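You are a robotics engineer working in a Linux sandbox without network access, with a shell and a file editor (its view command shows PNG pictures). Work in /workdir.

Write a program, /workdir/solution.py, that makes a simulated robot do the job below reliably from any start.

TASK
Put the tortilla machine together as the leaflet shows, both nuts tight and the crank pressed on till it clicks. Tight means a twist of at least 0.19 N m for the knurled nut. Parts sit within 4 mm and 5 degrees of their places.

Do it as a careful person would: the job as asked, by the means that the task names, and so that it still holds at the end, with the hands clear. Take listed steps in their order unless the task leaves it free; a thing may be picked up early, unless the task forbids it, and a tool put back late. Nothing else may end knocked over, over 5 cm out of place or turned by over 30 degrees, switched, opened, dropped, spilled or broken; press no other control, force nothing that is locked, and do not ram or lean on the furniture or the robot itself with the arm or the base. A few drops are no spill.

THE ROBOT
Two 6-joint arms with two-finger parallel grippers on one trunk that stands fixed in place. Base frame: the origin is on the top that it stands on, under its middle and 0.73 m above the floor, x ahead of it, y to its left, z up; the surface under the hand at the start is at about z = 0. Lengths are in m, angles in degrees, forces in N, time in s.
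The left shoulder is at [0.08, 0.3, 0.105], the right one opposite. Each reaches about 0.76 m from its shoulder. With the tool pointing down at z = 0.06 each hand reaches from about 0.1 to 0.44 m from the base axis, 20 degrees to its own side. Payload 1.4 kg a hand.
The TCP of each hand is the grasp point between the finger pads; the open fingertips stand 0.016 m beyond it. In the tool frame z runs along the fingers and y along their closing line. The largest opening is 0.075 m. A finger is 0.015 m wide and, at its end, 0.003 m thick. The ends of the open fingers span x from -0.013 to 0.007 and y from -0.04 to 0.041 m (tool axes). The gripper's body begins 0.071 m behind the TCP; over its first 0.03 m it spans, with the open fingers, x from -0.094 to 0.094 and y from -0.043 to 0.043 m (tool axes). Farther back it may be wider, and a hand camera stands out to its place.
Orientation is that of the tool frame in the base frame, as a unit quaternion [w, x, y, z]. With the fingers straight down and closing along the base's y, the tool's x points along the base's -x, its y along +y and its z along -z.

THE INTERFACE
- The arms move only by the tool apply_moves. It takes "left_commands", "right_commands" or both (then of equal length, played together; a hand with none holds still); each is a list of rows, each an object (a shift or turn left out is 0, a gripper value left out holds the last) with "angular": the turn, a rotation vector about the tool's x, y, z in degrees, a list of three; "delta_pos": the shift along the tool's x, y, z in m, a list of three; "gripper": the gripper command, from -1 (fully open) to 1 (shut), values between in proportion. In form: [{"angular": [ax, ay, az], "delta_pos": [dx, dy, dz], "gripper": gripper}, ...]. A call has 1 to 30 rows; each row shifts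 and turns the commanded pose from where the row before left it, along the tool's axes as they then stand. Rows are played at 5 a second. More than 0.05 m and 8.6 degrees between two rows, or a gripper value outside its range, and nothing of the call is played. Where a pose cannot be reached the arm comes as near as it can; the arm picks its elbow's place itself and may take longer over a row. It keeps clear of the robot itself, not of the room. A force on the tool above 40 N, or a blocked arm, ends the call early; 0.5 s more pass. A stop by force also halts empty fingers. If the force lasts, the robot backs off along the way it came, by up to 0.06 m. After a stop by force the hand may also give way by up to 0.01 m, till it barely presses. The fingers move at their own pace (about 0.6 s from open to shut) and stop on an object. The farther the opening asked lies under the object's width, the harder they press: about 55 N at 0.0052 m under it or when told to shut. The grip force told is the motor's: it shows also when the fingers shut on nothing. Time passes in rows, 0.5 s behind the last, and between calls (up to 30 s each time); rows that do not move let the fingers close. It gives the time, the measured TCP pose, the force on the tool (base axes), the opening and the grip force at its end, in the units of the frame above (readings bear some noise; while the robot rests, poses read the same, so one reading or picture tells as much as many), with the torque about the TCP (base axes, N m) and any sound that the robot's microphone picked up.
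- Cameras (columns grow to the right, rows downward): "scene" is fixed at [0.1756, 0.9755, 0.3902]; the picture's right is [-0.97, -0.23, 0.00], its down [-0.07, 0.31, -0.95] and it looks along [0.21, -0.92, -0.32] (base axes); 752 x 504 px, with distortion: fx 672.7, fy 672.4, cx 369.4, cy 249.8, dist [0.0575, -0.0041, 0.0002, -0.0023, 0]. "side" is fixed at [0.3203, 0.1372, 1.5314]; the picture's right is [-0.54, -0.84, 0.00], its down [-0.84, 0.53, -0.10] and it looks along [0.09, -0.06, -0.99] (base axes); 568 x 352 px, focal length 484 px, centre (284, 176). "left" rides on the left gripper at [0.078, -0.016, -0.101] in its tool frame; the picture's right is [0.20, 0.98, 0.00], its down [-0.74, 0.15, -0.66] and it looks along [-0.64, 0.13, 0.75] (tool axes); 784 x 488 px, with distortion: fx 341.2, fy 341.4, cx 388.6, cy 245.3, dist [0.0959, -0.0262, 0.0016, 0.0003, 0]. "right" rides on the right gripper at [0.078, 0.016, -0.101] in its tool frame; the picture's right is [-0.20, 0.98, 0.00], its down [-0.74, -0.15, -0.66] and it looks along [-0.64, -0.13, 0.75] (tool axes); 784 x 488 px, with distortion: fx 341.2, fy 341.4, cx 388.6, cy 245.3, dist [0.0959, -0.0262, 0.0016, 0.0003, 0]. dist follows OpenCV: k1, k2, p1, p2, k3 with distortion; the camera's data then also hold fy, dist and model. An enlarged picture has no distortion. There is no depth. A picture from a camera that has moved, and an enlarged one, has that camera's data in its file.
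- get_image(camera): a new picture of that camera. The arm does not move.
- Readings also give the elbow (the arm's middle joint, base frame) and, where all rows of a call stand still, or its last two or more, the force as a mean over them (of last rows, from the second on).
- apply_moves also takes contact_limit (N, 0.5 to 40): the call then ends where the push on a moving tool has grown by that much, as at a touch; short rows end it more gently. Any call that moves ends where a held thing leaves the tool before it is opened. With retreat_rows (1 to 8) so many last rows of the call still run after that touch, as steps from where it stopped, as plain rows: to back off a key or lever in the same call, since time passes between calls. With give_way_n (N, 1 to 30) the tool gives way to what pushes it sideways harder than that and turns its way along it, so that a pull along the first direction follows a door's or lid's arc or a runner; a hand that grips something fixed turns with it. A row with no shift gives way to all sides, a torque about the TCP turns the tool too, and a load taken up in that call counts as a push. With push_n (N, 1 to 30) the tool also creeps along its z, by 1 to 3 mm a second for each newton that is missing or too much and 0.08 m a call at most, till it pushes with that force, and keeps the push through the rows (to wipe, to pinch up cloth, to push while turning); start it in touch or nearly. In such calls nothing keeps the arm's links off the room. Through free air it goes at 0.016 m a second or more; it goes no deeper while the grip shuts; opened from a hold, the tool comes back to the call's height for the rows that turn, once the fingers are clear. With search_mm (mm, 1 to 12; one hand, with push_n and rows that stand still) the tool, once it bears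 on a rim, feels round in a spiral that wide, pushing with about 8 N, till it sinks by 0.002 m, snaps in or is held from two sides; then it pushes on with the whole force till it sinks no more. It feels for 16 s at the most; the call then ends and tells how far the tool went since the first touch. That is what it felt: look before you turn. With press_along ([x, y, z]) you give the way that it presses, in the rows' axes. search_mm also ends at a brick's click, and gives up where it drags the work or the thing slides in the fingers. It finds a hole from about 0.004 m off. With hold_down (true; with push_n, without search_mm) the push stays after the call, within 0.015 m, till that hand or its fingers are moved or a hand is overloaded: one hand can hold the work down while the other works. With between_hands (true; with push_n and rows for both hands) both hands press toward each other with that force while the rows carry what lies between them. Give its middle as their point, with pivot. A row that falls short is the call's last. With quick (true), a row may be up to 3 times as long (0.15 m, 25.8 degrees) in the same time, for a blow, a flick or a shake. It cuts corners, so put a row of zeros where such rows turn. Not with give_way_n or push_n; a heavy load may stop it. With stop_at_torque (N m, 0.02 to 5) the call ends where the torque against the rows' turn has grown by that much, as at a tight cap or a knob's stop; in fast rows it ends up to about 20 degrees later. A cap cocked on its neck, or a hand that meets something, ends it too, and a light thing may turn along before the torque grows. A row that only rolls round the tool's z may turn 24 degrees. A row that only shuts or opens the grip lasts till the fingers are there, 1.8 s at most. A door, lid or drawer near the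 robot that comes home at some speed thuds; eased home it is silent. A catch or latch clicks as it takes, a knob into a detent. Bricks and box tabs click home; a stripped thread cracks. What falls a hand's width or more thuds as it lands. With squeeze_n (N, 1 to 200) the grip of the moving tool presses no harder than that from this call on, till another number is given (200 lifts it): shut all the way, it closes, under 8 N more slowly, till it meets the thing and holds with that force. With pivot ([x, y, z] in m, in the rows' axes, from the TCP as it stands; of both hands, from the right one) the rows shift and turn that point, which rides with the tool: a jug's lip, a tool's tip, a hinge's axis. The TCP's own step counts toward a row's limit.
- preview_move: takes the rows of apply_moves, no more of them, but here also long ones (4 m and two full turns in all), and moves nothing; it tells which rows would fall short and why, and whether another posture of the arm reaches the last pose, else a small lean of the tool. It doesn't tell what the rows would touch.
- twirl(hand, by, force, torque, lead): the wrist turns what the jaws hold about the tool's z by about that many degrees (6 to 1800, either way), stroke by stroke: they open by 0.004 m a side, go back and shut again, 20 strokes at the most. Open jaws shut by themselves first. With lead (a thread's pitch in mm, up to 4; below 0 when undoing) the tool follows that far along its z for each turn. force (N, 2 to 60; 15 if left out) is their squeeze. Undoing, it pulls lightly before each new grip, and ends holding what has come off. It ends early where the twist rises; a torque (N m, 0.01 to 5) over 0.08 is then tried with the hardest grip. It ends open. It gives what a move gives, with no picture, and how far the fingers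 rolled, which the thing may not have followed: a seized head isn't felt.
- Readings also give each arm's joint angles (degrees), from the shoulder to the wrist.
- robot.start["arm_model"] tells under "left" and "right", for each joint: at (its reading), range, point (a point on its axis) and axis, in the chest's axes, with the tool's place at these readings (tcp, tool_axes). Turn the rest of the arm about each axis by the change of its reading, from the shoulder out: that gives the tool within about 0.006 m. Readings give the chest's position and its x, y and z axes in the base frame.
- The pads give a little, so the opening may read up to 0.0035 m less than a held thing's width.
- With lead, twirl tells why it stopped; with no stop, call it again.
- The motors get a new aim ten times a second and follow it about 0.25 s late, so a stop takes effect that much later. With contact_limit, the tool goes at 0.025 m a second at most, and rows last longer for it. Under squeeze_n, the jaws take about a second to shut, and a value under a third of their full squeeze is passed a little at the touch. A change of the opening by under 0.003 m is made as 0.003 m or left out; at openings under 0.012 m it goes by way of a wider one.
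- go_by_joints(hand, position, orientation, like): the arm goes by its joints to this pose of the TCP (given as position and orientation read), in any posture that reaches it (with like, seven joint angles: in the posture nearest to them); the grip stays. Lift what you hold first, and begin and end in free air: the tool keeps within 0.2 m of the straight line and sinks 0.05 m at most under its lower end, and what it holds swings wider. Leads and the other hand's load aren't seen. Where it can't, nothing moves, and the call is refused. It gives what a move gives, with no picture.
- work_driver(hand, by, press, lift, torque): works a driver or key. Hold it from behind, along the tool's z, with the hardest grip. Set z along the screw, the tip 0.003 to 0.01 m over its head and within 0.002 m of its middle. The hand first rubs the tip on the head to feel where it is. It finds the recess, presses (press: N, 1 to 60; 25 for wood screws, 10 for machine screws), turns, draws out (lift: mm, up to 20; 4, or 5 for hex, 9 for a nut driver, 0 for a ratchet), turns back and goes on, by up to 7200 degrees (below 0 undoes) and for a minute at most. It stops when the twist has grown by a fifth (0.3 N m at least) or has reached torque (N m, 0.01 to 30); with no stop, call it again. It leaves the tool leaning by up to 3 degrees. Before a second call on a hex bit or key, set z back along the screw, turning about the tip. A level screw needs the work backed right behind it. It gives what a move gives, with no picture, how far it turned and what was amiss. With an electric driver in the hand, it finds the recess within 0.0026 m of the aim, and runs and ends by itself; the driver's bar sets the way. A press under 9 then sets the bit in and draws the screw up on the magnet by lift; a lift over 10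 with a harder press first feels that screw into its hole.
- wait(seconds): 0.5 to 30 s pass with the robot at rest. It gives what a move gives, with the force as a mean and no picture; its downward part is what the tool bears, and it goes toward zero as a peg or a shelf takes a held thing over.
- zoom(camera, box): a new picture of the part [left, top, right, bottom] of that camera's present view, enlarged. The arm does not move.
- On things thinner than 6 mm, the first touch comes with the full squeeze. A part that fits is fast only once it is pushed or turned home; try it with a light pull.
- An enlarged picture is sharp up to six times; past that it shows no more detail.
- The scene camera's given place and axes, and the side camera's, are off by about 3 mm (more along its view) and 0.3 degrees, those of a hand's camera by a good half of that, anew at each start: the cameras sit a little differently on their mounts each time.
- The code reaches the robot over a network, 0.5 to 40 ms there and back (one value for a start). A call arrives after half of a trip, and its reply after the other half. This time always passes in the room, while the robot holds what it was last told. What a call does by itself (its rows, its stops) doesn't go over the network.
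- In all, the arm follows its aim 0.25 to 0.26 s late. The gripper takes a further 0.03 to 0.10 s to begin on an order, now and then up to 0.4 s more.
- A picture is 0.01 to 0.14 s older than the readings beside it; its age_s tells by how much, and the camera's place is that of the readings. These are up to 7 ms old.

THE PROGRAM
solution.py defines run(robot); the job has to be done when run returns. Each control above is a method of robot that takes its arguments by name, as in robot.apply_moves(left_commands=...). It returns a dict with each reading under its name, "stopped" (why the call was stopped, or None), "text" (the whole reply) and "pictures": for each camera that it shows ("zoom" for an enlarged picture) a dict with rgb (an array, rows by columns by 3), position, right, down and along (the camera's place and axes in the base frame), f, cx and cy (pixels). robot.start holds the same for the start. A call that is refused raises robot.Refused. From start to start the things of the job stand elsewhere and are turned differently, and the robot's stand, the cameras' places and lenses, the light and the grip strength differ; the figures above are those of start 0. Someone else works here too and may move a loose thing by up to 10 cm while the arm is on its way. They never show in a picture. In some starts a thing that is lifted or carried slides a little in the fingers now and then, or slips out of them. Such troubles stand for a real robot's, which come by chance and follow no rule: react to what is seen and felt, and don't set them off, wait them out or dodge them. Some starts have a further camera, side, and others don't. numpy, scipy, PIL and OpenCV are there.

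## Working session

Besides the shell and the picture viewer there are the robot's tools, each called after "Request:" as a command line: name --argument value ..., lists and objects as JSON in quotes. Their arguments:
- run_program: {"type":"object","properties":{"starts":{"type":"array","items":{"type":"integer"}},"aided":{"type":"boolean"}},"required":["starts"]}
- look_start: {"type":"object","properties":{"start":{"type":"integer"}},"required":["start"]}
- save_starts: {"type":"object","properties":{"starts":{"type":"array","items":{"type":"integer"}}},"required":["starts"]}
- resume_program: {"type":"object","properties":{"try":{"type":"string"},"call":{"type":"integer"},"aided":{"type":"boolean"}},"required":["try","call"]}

Start 0 reads:
t: 0.0
left_position: [0.3965, 0.2966, 0.1107]
left_orientation: [-0.013, 0.0, 1.0, -0.003]
left_contact_force: [0.4, -0.3, -0.3]
left_wrist_torque: [-0.02, -0.01, 0.02]
left_opening: 0.075
left_gripper_force: 0.1
left_joint angles: [0.3, 25.8, 0.0, 76.5, 79.3, 89.7, 0.3]
left_elbow: [0.1949, 0.2992, 0.343]
right_position: [0.3875, -0.2208, 0.1185]
right_orientation: [-0.017, -0.001, 1.0, -0.002]
right_contact_force: [0.6, -0.1, -0.1]
right_wrist_torque: [-0.02, 0.01, 0.02]
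right_opening: 0.075
right_gripper_force: 0.1
right_joint angles: [11.9, 26.2, 0.0, 74.0, 81.8, 89.8, 11.8]
right_elbow: [0.1941, -0.272, 0.342]
chest position: [0.0001, -0.0002, 0.105]
chest axes: [[1.0, 0.0, 0.0], [0.0, 1.0, 0.0], [0.0, 0.0, 1.0]]
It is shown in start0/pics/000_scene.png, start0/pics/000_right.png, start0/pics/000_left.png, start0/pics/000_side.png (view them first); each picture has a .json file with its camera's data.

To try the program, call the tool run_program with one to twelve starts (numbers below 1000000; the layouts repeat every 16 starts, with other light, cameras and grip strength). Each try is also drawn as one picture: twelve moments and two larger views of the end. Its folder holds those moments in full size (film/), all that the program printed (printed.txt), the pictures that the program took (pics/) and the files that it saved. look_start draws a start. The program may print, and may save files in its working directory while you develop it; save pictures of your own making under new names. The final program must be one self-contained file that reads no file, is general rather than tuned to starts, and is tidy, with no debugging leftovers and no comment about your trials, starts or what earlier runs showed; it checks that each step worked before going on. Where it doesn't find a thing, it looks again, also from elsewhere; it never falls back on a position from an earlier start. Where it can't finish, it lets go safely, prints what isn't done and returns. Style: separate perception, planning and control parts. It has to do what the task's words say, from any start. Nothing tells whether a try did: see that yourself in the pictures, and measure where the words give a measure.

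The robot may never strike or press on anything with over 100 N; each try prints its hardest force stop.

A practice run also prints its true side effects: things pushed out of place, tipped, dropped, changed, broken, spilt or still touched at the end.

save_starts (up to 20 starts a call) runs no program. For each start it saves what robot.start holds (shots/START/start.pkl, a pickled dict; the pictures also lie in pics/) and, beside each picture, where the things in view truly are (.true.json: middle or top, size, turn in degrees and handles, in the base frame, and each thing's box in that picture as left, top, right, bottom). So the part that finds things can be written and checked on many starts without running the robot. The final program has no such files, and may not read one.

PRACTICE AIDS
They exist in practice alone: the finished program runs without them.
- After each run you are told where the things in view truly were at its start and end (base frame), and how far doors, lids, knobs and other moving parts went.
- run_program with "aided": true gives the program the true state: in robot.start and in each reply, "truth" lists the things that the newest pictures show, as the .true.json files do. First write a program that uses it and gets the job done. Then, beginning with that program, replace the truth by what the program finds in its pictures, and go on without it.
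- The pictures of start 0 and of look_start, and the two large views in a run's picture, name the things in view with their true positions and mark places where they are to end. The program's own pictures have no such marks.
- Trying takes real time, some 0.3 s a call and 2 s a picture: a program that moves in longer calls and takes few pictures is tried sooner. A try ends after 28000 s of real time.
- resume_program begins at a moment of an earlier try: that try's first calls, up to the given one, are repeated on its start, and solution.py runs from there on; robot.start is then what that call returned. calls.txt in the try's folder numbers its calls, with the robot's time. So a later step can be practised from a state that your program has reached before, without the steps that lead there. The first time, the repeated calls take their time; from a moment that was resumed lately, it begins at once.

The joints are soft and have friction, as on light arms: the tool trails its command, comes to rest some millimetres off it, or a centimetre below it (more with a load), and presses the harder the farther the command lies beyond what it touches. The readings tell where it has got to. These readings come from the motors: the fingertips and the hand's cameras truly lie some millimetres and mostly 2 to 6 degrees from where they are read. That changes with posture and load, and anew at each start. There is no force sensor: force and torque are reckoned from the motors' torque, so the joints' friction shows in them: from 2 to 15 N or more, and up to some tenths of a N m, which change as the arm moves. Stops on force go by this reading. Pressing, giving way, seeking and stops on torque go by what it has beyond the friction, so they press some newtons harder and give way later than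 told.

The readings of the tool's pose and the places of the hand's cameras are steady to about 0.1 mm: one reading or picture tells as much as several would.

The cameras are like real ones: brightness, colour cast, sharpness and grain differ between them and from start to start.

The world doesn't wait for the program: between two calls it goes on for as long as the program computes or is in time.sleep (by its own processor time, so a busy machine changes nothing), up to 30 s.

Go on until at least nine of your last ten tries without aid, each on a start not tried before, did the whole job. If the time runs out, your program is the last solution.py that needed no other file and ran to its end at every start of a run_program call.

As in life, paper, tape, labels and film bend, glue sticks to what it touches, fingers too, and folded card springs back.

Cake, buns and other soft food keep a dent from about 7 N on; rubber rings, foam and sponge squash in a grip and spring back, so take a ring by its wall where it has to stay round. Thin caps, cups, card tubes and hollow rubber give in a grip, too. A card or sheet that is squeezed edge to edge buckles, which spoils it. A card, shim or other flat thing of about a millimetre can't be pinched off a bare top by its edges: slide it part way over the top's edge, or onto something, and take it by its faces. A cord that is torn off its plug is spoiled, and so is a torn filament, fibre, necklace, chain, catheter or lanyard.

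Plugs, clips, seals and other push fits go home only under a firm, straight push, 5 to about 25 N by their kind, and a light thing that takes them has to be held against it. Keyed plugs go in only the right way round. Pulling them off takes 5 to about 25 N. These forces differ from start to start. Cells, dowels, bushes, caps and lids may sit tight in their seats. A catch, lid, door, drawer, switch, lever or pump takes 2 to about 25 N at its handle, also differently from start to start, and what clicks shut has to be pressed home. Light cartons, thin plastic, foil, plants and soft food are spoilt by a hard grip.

```bash
cd /workdir; ls -laR . | head -50; cat start0/pics/*.json; nproc; free -g; python3 -V; pip list 2>/dev/null
```

```text
.:
total 16
drwxr-xr-x  4 agent agent 4096 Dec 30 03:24 .
drwxr-xr-x 22 root  root  4096 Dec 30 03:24 ..
drwxr-xr-x  2 agent agent 4096 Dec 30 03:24 pics
drwxr-xr-x  3 agent agent 4096 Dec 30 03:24 start0

./pics:
total 8
drwxr-xr-x 2 agent agent 4096 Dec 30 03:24 .
drwxr-xr-x 4 agent agent 4096 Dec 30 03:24 ..

./start0:
total 12
drwxr-xr-x 3 agent agent 4096 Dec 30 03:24 .
drwxr-xr-x 4 agent agent 4096 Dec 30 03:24 ..
drwxr-xr-x 2 agent agent 4096 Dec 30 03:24 pics

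./start0/pics:
total 1736
drwxr-xr-x 2 agent agent   4096 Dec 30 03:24 .
drwxr-xr-x 3 agent agent   4096 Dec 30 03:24 ..
-rw-r--r-- 1 agent agent    275 Jan  1  1970 000_left.json
-rw-r--r-- 1 agent agent 485023 Jan  1  1970 000_left.png
-rw-r--r-- 1 agent agent    278 Jan  1  1970 000_right.json
-rw-r--r-- 1 agent agent 401921 Jan  1  1970 000_right.png
-rw-r--r-- 1 agent agent    277 Jan  1  1970 000_scene.json
-rw-r--r-- 1 agent agent 498671 Jan  1  1970 000_scene.png
-rw-r--r-- 1 agent agent    199 Jan  1  1970 000_side.json
-rw-r--r-- 1 agent agent 358189 Jan  1  1970 000_side.png
{"position": [0.3215, 0.2809, 0.2124], "right": [-0.2029, 0.9792, 0.001], "down": [0.7558, 0.1559, 0.6359], "along": [0.6226, 0.1298, -0.7717], "f": 341.2, "cx": 388.6, "cy": 245.3, "fy": 341.4, "dist": [0.0959, -0.0262, 0.0016, 0.0003, 0], "model": "radial", "age_s": 0.022}{"position": [0.3136, -0.2048, 0.2226], "right": [0.2009, 0.9796, -0.0087], "down": [0.7616, -0.1506, 0.6303], "along": [0.616, -0.1331, -0.7763], "f": 341.2, "cx": 388.6, "cy": 245.3, "fy": 341.4, "dist": [0.0959, -0.0262, 0.0016, 0.0003, 0], "model": "radial", "age_s": 0.034}{"position": [0.1756, 0.9755, 0.3902], "right": [-0.9739, -0.227, 0.0], "down": [-0.0733, 0.3145, -0.9464], "along": [0.2149, -0.9217, -0.3229], "f": 672.7, "cx": 369.4, "cy": 249.8, "fy": 672.4, "dist": [0.0575, -0.0041, 0.0002, -0.0023, 0], "model": "radial", "age_s": 0.035}{"position": [0.3203, 0.1372, 1.5314], "right": [-0.5367, -0.8438, 0.0], "down": [-0.8393, 0.5339, -0.1027], "along": [0.0867, -0.0551, -0.9947], "f": 483.6, "cx": 284.0, "cy": 176.0, "age_s": 0.022}2
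               total        used        free      shared  buff/cache   available
Mem:               3           0           3           0           0           3
Swap:              0           0           0
Python 3.13.15
```

View /workdir/start0/pics/000_scene.png

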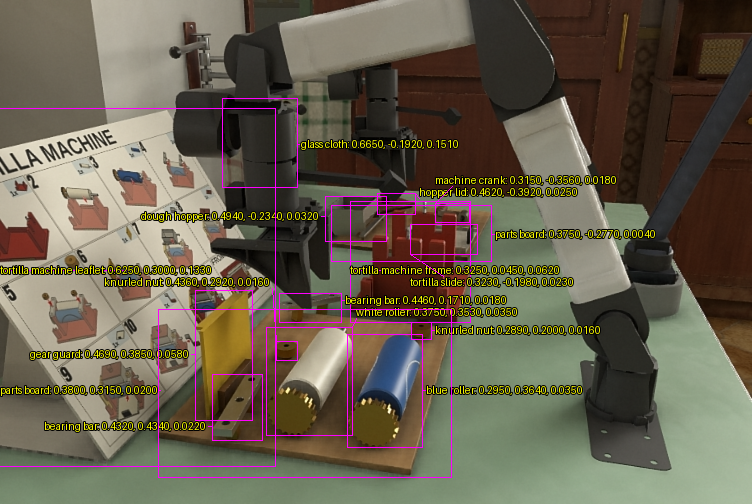

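View /workdir/start0/pics/000_right.png

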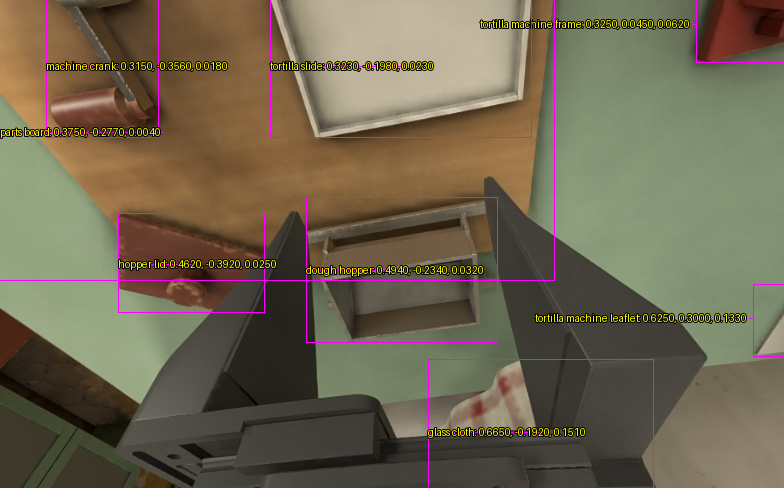

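View /workdir/start0/pics/000_left.png

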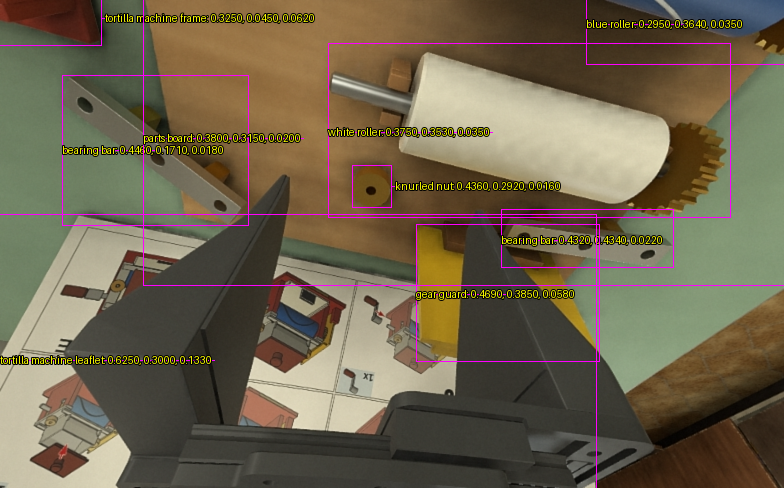

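View /workdir/start0/pics/000_side.png

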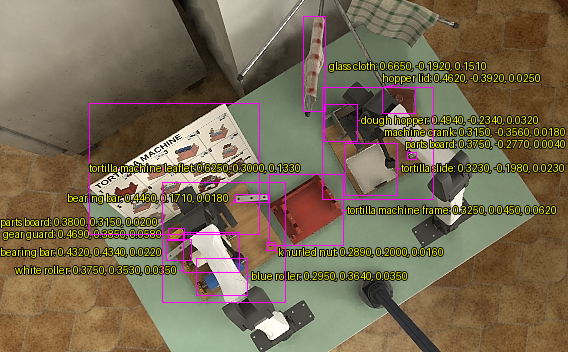

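Request:
save_starts --starts '[0,1,2,3,4,5,6,7,8,9,10,11,12,13,14,15]'

```text
shots/0: start.pkl, pics/000_scene.true.json, pics/000_right.true.json, pics/000_left.true.json, pics/000_side.true.json
shots/1: start.pkl, pics/000_scene.true.json, pics/000_right.true.json, pics/000_left.true.json, pics/000_side.true.json
shots/2: start.pkl, pics/000_scene.true.json, pics/000_right.true.json, pics/000_left.true.json, pics/000_side.true.json
shots/3: start.pkl, pics/000_scene.true.json, pics/000_right.true.json, pics/000_left.true.json, pics/000_side.true.json
shots/4: start.pkl, pics/000_scene.true.json, pics/000_right.true.json, pics/000_left.true.json, pics/000_side.true.json
shots/5: start.pkl, pics/000_scene.true.json, pics/000_right.true.json, pics/000_left.true.json, pics/000_side.true.json
shots/6: start.pkl, pics/000_scene.true.json, pics/000_right.true.json, pics/000_left.true.json, pics/000_side.true.json
shots/7: start.pkl, pics/000_scene.true.json, pics/000_right.true.json, pics/000_left.true.json, pics/000_side.true.json
shots/8: start.pkl, pics/000_scene.true.json, pics/000_right.true.json, pics/000_left.true.json, pics/000_side.true.json
shots/9: start.pkl, pics/000_scene.true.json, pics/000_right.true.json, pics/000_left.true.json, pics/000_side.true.json
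shots/10: start.pkl, pics/000_scene.true.json, pics/000_right.true.json, pics/000_left.true.json, pics/000_side.true.json
shots/11: start.pkl, pics/000_scene.true.json, pics/000_right.true.json, pics/000_left.true.json, pics/000_side.true.json
shots/12: start.pkl, pics/000_scene.true.json, pics/000_right.true.json, pics/000_left.true.json, pics/000_side.true.json
shots/13: start.pkl, pics/000_scene.true.json, pics/000_right.true.json, pics/000_left.true.json, pics/000_side.true.json
shots/14: start.pkl, pics/000_scene.true.json, pics/000_right.true.json, pics/000_left.true.json, pics/000_side.true.json
shots/15: start.pkl, pics/000_scene.true.json, pics/000_right.true.json, pics/000_left.true.json, pics/000_side.true.json
```

Request:
look_start --start 1

```text
t: 0.0
left_position: [0.3975, 0.2965, 0.1112]
left_orientation: [-0.012, 0.0, 1.0, -0.002]
left_contact_force: [-0.3, -1.2, 0.1]
left_wrist_torque: [-0.01, 0.0, 0.01]
left_opening: 0.0749
left_gripper_force: 0.1
left_joint angles: [0.4, 25.8, 0.0, 76.2, 79.4, 89.7, 0.4]
left_elbow: [0.195, 0.299, 0.3431]
right_position: [0.3849, -0.2216, 0.1203]
right_orientation: [-0.023, 0.001, 1.0, -0.004]
right_contact_force: [-0.5, -0.2, -0.2]
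right_wrist_torque: [0.03, 0.02, -0.01]
right_opening: 0.0749
right_gripper_force: 0.0
right_joint angles: [12.0, 26.3, 0.0, 73.7, 82.7, 90.0, 12.0]
right_elbow: [0.1939, -0.272, 0.3423]
chest position: [-0.0, 0.0, 0.1049]
chest axes: [[1.0, 0.0, 0.0], [0.0, 1.0, 0.0], [0.0, 0.0, 1.0]]
pictures: runs/002_start1/pics/000_scene.png, runs/002_start1/pics/000_right.png, runs/002_start1/pics/000_left.png, runs/002_start1/pics/000_side.png
```

```bash
cd /workdir; cat shots/0/pics/000_scene.true.json; echo; cat shots/0/pics/000_side.true.json; echo; ls shots/*/pics | head -20; python3 -c "
import pickle
d=pickle.load(open('shots/0/start.pkl','rb'))
for k,v in d.items():
    if k!='pictures': print(k,':',v)
for k,v in d['pictures'].items():
    print(k,{a:(b if a!='rgb' else b.shape) for a,b in v.items()})
"; python3 -c "
import numpy,scipy,cv2,PIL;print(numpy.__version__,scipy.__version__,cv2.__version__,PIL.__version__)"; python3 -c "import matplotlib"; python3 -c "import numba"; which gcc cc g++
```

```text
{"time_s": 0.0, "things": [{"name": "tortilla machine frame", "centre": [0.325, 0.045, 0.062], "size": [0.184, 0.15, 0.123], "yaw": -90.0, "tilt": 0, "foot_top_z": [0.0, 0.123], "box": [350, 201, 470, 322]}, {"name": "white roller", "centre": [0.375, 0.353, 0.035], "size": [0.046, 0.046, 0.186], "yaw": -180.0, "tilt": 90, "foot_top_z": [0.012, 0.058], "box": [266, 327, 352, 435]}, {"name": "blue roller", "centre": [0.295, 0.364, 0.035], "size": [0.046, 0.046, 0.164], "yaw": -180.0, "tilt": 90, "foot_top_z": [0.012, 0.058], "box": [347, 334, 422, 447]}, {"name": "bearing bar", "centre": [0.446, 0.171, 0.018], "size": [0.018, 0.1, 0.027], "yaw": 153.0, "tilt": 10, "foot_top_z": [-0.004, 0.04], "box": [279, 293, 341, 322]}, {"name": "bearing bar", "centre": [0.432, 0.434,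 0.022], "size": [0.018, 0.1, 0.027], "yaw": -174.0, "tilt": 0, "foot_top_z": [0.008, 0.035], "box": [212, 374, 262, 440]}, {"name": "gear guard", "centre": [0.469, 0.385, 0.058], "size": [0.012, 0.106, 0.099], "yaw": 0.0, "tilt": 0, "foot_top_z": [0.008, 0.107], "box": [195, 290, 252, 420]}, {"name": "dough hopper", "centre": [0.494, -0.234, 0.032], "size": [0.148, 0.09, 0.052], "yaw": -93.0, "tilt": 2, "foot_top_z": [0.004, 0.06], "box": [325, 196, 386, 241]}, {"name": "hopper lid", "centre": [0.462, -0.392, 0.025], "size": [0.104, 0.076, 0.034], "yaw": -128.0, "tilt": 0, "foot_top_z": [0.008, 0.042], "box": [377, 193, 415, 214]}, {"name": "tortilla slide", "centre": [0.323, -0.198, 0.023], "size": [0.121, 0.124, 0.03], "yaw": -94.0, "tilt": 0, "foot_top_z": [0.008, 0.038], "box": [410, 224, 477, 254]}, {"name": "knurled nut", "centre": [0.436, 0.292, 0.016], "size": [0.025, 0.025, 0.015], "yaw": 30.0, "tilt": 0, "foot_top_z": [0.008, 0.023], "box": [276, 341, 297, 360]}, {"name": "knurled nut", "centre": [0.289, 0.2, 0.016], "size": [0.025, 0.025, 0.015], "yaw": -90.0, "tilt": 0, "foot_top_z": [0.008, 0.023], "box": [411, 322, 431, 339]}, {"name": "machine crank", "centre": [0.315, -0.356, 0.018], "size": [0.072, 0.02, 0.066], "yaw": -4.0, "tilt": 90, "foot_top_z": [0.008, 0.028], "box": [435, 203, 469, 222]}, {"name": "parts board", "centre": [0.38, 0.315, 0.02], "size": [0.3, 0.25, 0.039], "yaw": -90.0, "tilt": 0, "foot_top_z": [0.0, 0.039], "box": [158, 309, 451, 477]}, {"name": "parts board", "centre": [0.375, -0.277, 0.004], "size": [0.3, 0.25, 0.008], "yaw": -94.0, "tilt": 0, "foot_top_z": [0.0, 0.008], "box": [331, 205, 491, 261]}, {"name": "tortilla machine leaflet", "centre": [0.625, 0.3, 0.133], "size": [0.42, 0.193, 0.265], "yaw": -90.0, "tilt": 0, "foot_top_z":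 [0.0, 0.265], "box": [-21, 108, 275, 466]}, {"name": "glass cloth", "centre": [0.665, -0.192, 0.151], "corners": [[0.765, -0.255, 0.113], [0.584, -0.11, 0.239], [0.566, -0.131, 0.205], [0.744, -0.273, 0.092]], "top_z": 0.261, "own_corners": [[0.763, -0.255, 0.049], [0.587, -0.117, 0.047], [0.576, -0.129, 0.05], [0.745, -0.27, 0.05]], "lies_open": 0.13, "box": [222, 98, 297, 187]}]}
{"time_s": 0.0, "things": [{"name": "tortilla machine frame", "centre": [0.325, 0.045, 0.062], "size": [0.184, 0.15, 0.123], "yaw": -90.0, "tilt": 0, "foot_top_z": [0.0, 0.123], "box": [269, 174, 343, 245]}, {"name": "white roller", "centre": [0.375, 0.353, 0.035], "size": [0.046, 0.046, 0.186], "yaw": -180.0, "tilt": 90, "foot_top_z": [0.012, 0.058], "box": [183, 232, 239, 272]}, {"name": "blue roller", "centre": [0.295, 0.364, 0.035], "size": [0.046, 0.046, 0.164], "yaw": -180.0, "tilt": 90, "foot_top_z": [0.012, 0.058], "box": [196, 258, 247, 295]}, {"name": "bearing bar", "centre": [0.446, 0.171, 0.018], "size": [0.018, 0.1, 0.027], "yaw": 153.0, "tilt": 10, "foot_top_z": [-0.004, 0.04], "box": [235, 194, 268, 202]}, {"name": "bearing bar", "centre": [0.432, 0.434, 0.022], "size": [0.018, 0.1, 0.027], "yaw": -174.0, "tilt": 0, "foot_top_z": [0.008, 0.035], "box": [166, 239, 191, 260]}, {"name": "gear guard", "centre": [0.469, 0.385, 0.058], "size": [0.012, 0.106, 0.099], "yaw": 0.0, "tilt": 0, "foot_top_z": [0.008, 0.107], "box": [168, 228, 184, 240]}, {"name": "dough hopper", "centre": [0.494, -0.234, 0.032], "size": [0.148, 0.09, 0.052], "yaw": -93.0, "tilt": 2, "foot_top_z": [0.004, 0.06], "box": [324, 104, 357, 141]}, {"name": "hopper lid", "centre": [0.462, -0.392, 0.025], "size": [0.104, 0.076, 0.034], "yaw": -128.0, "tilt": 0, "foot_top_z": [0.008, 0.042], "box": [382, 87, 415, 113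]}, {"name": "tortilla slide", "centre": [0.323, -0.198, 0.023], "size": [0.121, 0.124, 0.03], "yaw": -94.0, "tilt": 0, "foot_top_z": [0.008, 0.038], "box": [345, 143, 397, 195]}, {"name": "knurled nut", "centre": [0.436, 0.292, 0.016], "size": [0.025, 0.025, 0.015], "yaw": 30.0, "tilt": 0, "foot_top_z": [0.008, 0.023]}, {"name": "knurled nut", "centre": [0.289, 0.2, 0.016], "size": [0.025, 0.025, 0.015], "yaw": -90.0, "tilt": 0, "foot_top_z": [0.008, 0.023], "box": [266, 242, 274, 250]}, {"name": "machine crank", "centre": [0.315, -0.356, 0.018], "size": [0.072, 0.02, 0.066], "yaw": -4.0, "tilt": 90, "foot_top_z": [0.008, 0.028], "box": [407, 152, 416, 159]}, {"name": "parts board", "centre": [0.38, 0.315, 0.02], "size": [0.3, 0.25, 0.039], "yaw": -90.0, "tilt": 0, "foot_top_z": [0.0, 0.039], "box": [162, 182, 285, 302]}, {"name": "parts board", "centre": [0.375, -0.277, 0.004], "size": [0.3, 0.25, 0.008], "yaw": -94.0, "tilt": 0, "foot_top_z": [0.0, 0.008], "box": [322, 87, 433, 199]}, {"name": "tortilla machine leaflet", "centre": [0.625, 0.3, 0.133], "size": [0.42, 0.193, 0.265], "yaw": -90.0, "tilt": 0, "foot_top_z": [0.0, 0.265], "box": [89, 103, 259, 234]}, {"name": "glass cloth", "centre": [0.665, -0.192, 0.151], "corners": [[0.765, -0.255, 0.113], [0.584, -0.11, 0.239], [0.566, -0.131, 0.205], [0.744, -0.273, 0.092]], "top_z": 0.261, "own_corners": [[0.763, -0.255, 0.049], [0.587, -0.117, 0.047], [0.576, -0.129, 0.05], [0.745, -0.27, 0.05]], "lies_open": 0.13, "box": [303, 16, 325, 111]}]}
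shots/0/pics:
000_left.json
000_left.png
000_left.true.json
000_right.json
000_right.png
000_right.true.json
000_scene.json
000_scene.png
000_scene.true.json
000_side.json
000_side.png
000_side.true.json

shots/1/pics:
000_left.json
000_left.png
000_left.true.json
000_right.json
000_right.png
stopped : None
text : t: 0.0
left_position: [0.3965, 0.2966, 0.1107]
left_orientation: [-0.013, 0.0, 1.0, -0.003]
left_contact_force: [0.4, -0.3, -0.3]
left_wrist_torque: [-0.02, -0.01, 0.02]
left_opening: 0.075
left_gripper_force: 0.1
left_joint angles: [0.3, 25.8, 0.0, 76.5, 79.3, 89.7, 0.3]
left_elbow: [0.1949, 0.2992, 0.343]
right_position: [0.3875, -0.2208, 0.1185]
right_orientation: [-0.017, -0.001, 1.0, -0.002]
right_contact_force: [0.6, -0.1, -0.1]
right_wrist_torque: [-0.02, 0.01, 0.02]
right_opening: 0.075
right_gripper_force: 0.1
right_joint angles: [11.9, 26.2, 0.0, 74.0, 81.8, 89.8, 11.8]
right_elbow: [0.1941, -0.272, 0.342]
chest position: [0.0001, -0.0002, 0.105]
chest axes: [[1.0, 0.0, 0.0], [0.0, 1.0, 0.0], [0.0, 0.0, 1.0]]
t : 0.0
left_position : [0.3965, 0.2966, 0.1107]
left_orientation : [-0.013, 0.0, 1.0, -0.003]
left_contact_force : [0.4, -0.3, -0.3]
left_wrist_torque : [-0.02, -0.01, 0.02]
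left_opening : 0.075
left_gripper_force : 0.1
left_joint angles : [0.3, 25.8, 0.0, 76.5, 79.3, 89.7, 0.3]
left_elbow : [0.1949, 0.2992, 0.343]
right_position : [0.3875, -0.2208, 0.1185]
right_orientation : [-0.017, -0.001, 1.0, -0.002]
right_contact_force : [0.6, -0.1, -0.1]
right_wrist_torque : [-0.02, 0.01, 0.02]
right_opening : 0.075
right_gripper_force : 0.1
right_joint angles : [11.9, 26.2, 0.0, 74.0, 81.8, 89.8, 11.8]
right_elbow : [0.1941, -0.272, 0.342]
chest position : [0.0001, -0.0002, 0.105]
chest axes : [[1.0, 0.0, 0.0], [0.0, 1.0, 0.0], [0.0, 0.0, 1.0]]
arm_model : {'left': {'at': [0.34, 25.76, 0.0, 76.45, 79.33, 89.65, 0.34], 'range': [[-148.0, 173.0], [-88.0, 118.0], [0.0, 0.0], [2.0, 175.0], [-88.0, 88.0], [2.0, 178.0], [-118.0, 118.0]], 'point': [[0.06, 0.3, -0.0409], [0.08, 0.2999, 0.0], [0.08, 0.2999, 0.0], [0.1947, 0.2992, 0.2378], [0.4469, 0.2976, 0.2446], [0.4844, 0.2974, 0.1696], [0.4439, 0.2975, 0.1354]], 'axis': [[0.0, 0.0, -1.0], [0.006, 1.0, 0.0], [0.0, 0.0, 0.0], [0.006, 1.0, 0.0], [0.006, 1.0, 0.0], [0.9996, -0.006, -0.0268], [0.0269, 0.0059, 0.9996]], 'slides': [False, False, False, False, False, False, False], 'tcp': [0.3964, 0.2967, 0.0056], 'tool_axes': [[-0.9996, 0.0001, 0.0269], [0.0, 1.0, -0.0059], [-0.0269, -0.0059, -0.9996]]}, 'right': {'at': [11.95, 26.24, 0.0, 74.03, 81.78, 89.75, 11.83], 'range': [[-148.0, 173.0], [-88.0, 118.0], [0.0, 0.0], [2.0, 175.0], [-88.0, 88.0], [2.0, 178.0], [-118.0, 118.0]], 'point': [[0.06, -0.3, -0.0409], [0.0796, -0.2958, 0.0], [0.0796, -0.2958, 0.0], [0.1937, -0.2717, 0.2368], [0.4401, -0.2196, 0.2522], [0.4761, -0.212, 0.1769], [0.4362, -0.2202, 0.143]], 'axis': [[0.0, 0.0, 1.0], [-0.207, 0.9783, 0.0], [0.0, 0.0, 0.0], [-0.207, 0.9783, 0.0], [-0.207, 0.9783, 0.0], [-0.9777, -0.2069, 0.0356], [-0.0358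, -0.0032, -0.9994]], 'slides': [False, False, False, False, False, False, False], 'tcp': [0.3876, -0.2207, 0.0136], 'tool_axes': [[-0.9994, -0.0018, 0.0358], [-0.0019, 1.0, -0.0031], [-0.0358, -0.0032, -0.9994]]}}
scene {'position': array([0.1756, 0.9755, 0.3902]), 'right': array([-0.9739, -0.227 ,  0.    ]), 'down': array([-0.0733,  0.3145, -0.9464]), 'along': array([ 0.2149, -0.9217, -0.3229]), 'f': 672.7, 'cx': 369.4, 'cy': 249.8, 'fy': 672.4, 'dist': array([ 0.0575, -0.0041,  0.0002, -0.0023,  0.    ]), 'model': 'radial', 'age_s': 0.035, 'rgb': (504, 752, 3)}
right {'position': array([ 0.3136, -0.2048,  0.2226]), 'right': array([ 0.2009,  0.9796, -0.0087]), 'down': array([ 0.7616, -0.1506,  0.6303]), 'along': array([ 0.616 , -0.1331, -0.7763]), 'f': 341.2, 'cx': 388.6, 'cy': 245.3, 'fy': 341.4, 'dist': array([ 0.0959, -0.0262,  0.0016,  0.0003,  0.    ]), 'model': 'radial', 'age_s': 0.034, 'rgb': (488, 784, 3)}
left {'position': array([0.3215, 0.2809, 0.2124]), 'right': array([-0.2029,  0.9792,  0.001 ]), 'down': array([0.7558, 0.1559, 0.6359]), 'along': array([ 0.6226,  0.1298, -0.7717]), 'f': 341.2, 'cx': 388.6, 'cy': 245.3, 'fy': 341.4, 'dist': array([ 0.0959, -0.0262,  0.0016,  0.0003,  0.    ]), 'model': 'radial', 'age_s': 0.022, 'rgb': (488, 784, 3)}
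side {'position': array([0.3203, 0.1372, 1.5314]), 'right': array([-0.5367, -0.8438,  0.    ]), 'down': array([-0.8393,  0.5339, -0.1027]), 'along': array([ 0.0867, -0.0551, -0.9947]), 'f': 483.6, 'cx': 284.0, 'cy': 176.0, 'age_s': 0.022, 'rgb': (352, 568, 3)}
2.3.5 1.16.1 4.12.0 12.3.0Traceback (most recent call last):
  File "<string>", line 1, in <module>
    import matplotlib
ModuleNotFoundError: No module named 'matplotlib'
Traceback (most recent call last):
  File "<string>", line 1, in <module>
    import numba
ModuleNotFoundError: No module named 'numba'
which: no gcc in (/usr/local/sbin:/usr/local/bin:/usr/sbin:/usr/bin:/sbin:/bin)
which: no cc in (/usr/local/sbin:/usr/local/bin:/usr/sbin:/usr/bin:/sbin:/bin)
which: no g++ in (/usr/local/sbin:/usr/local/bin:/usr/sbin:/usr/bin:/sbin:/bin)
```

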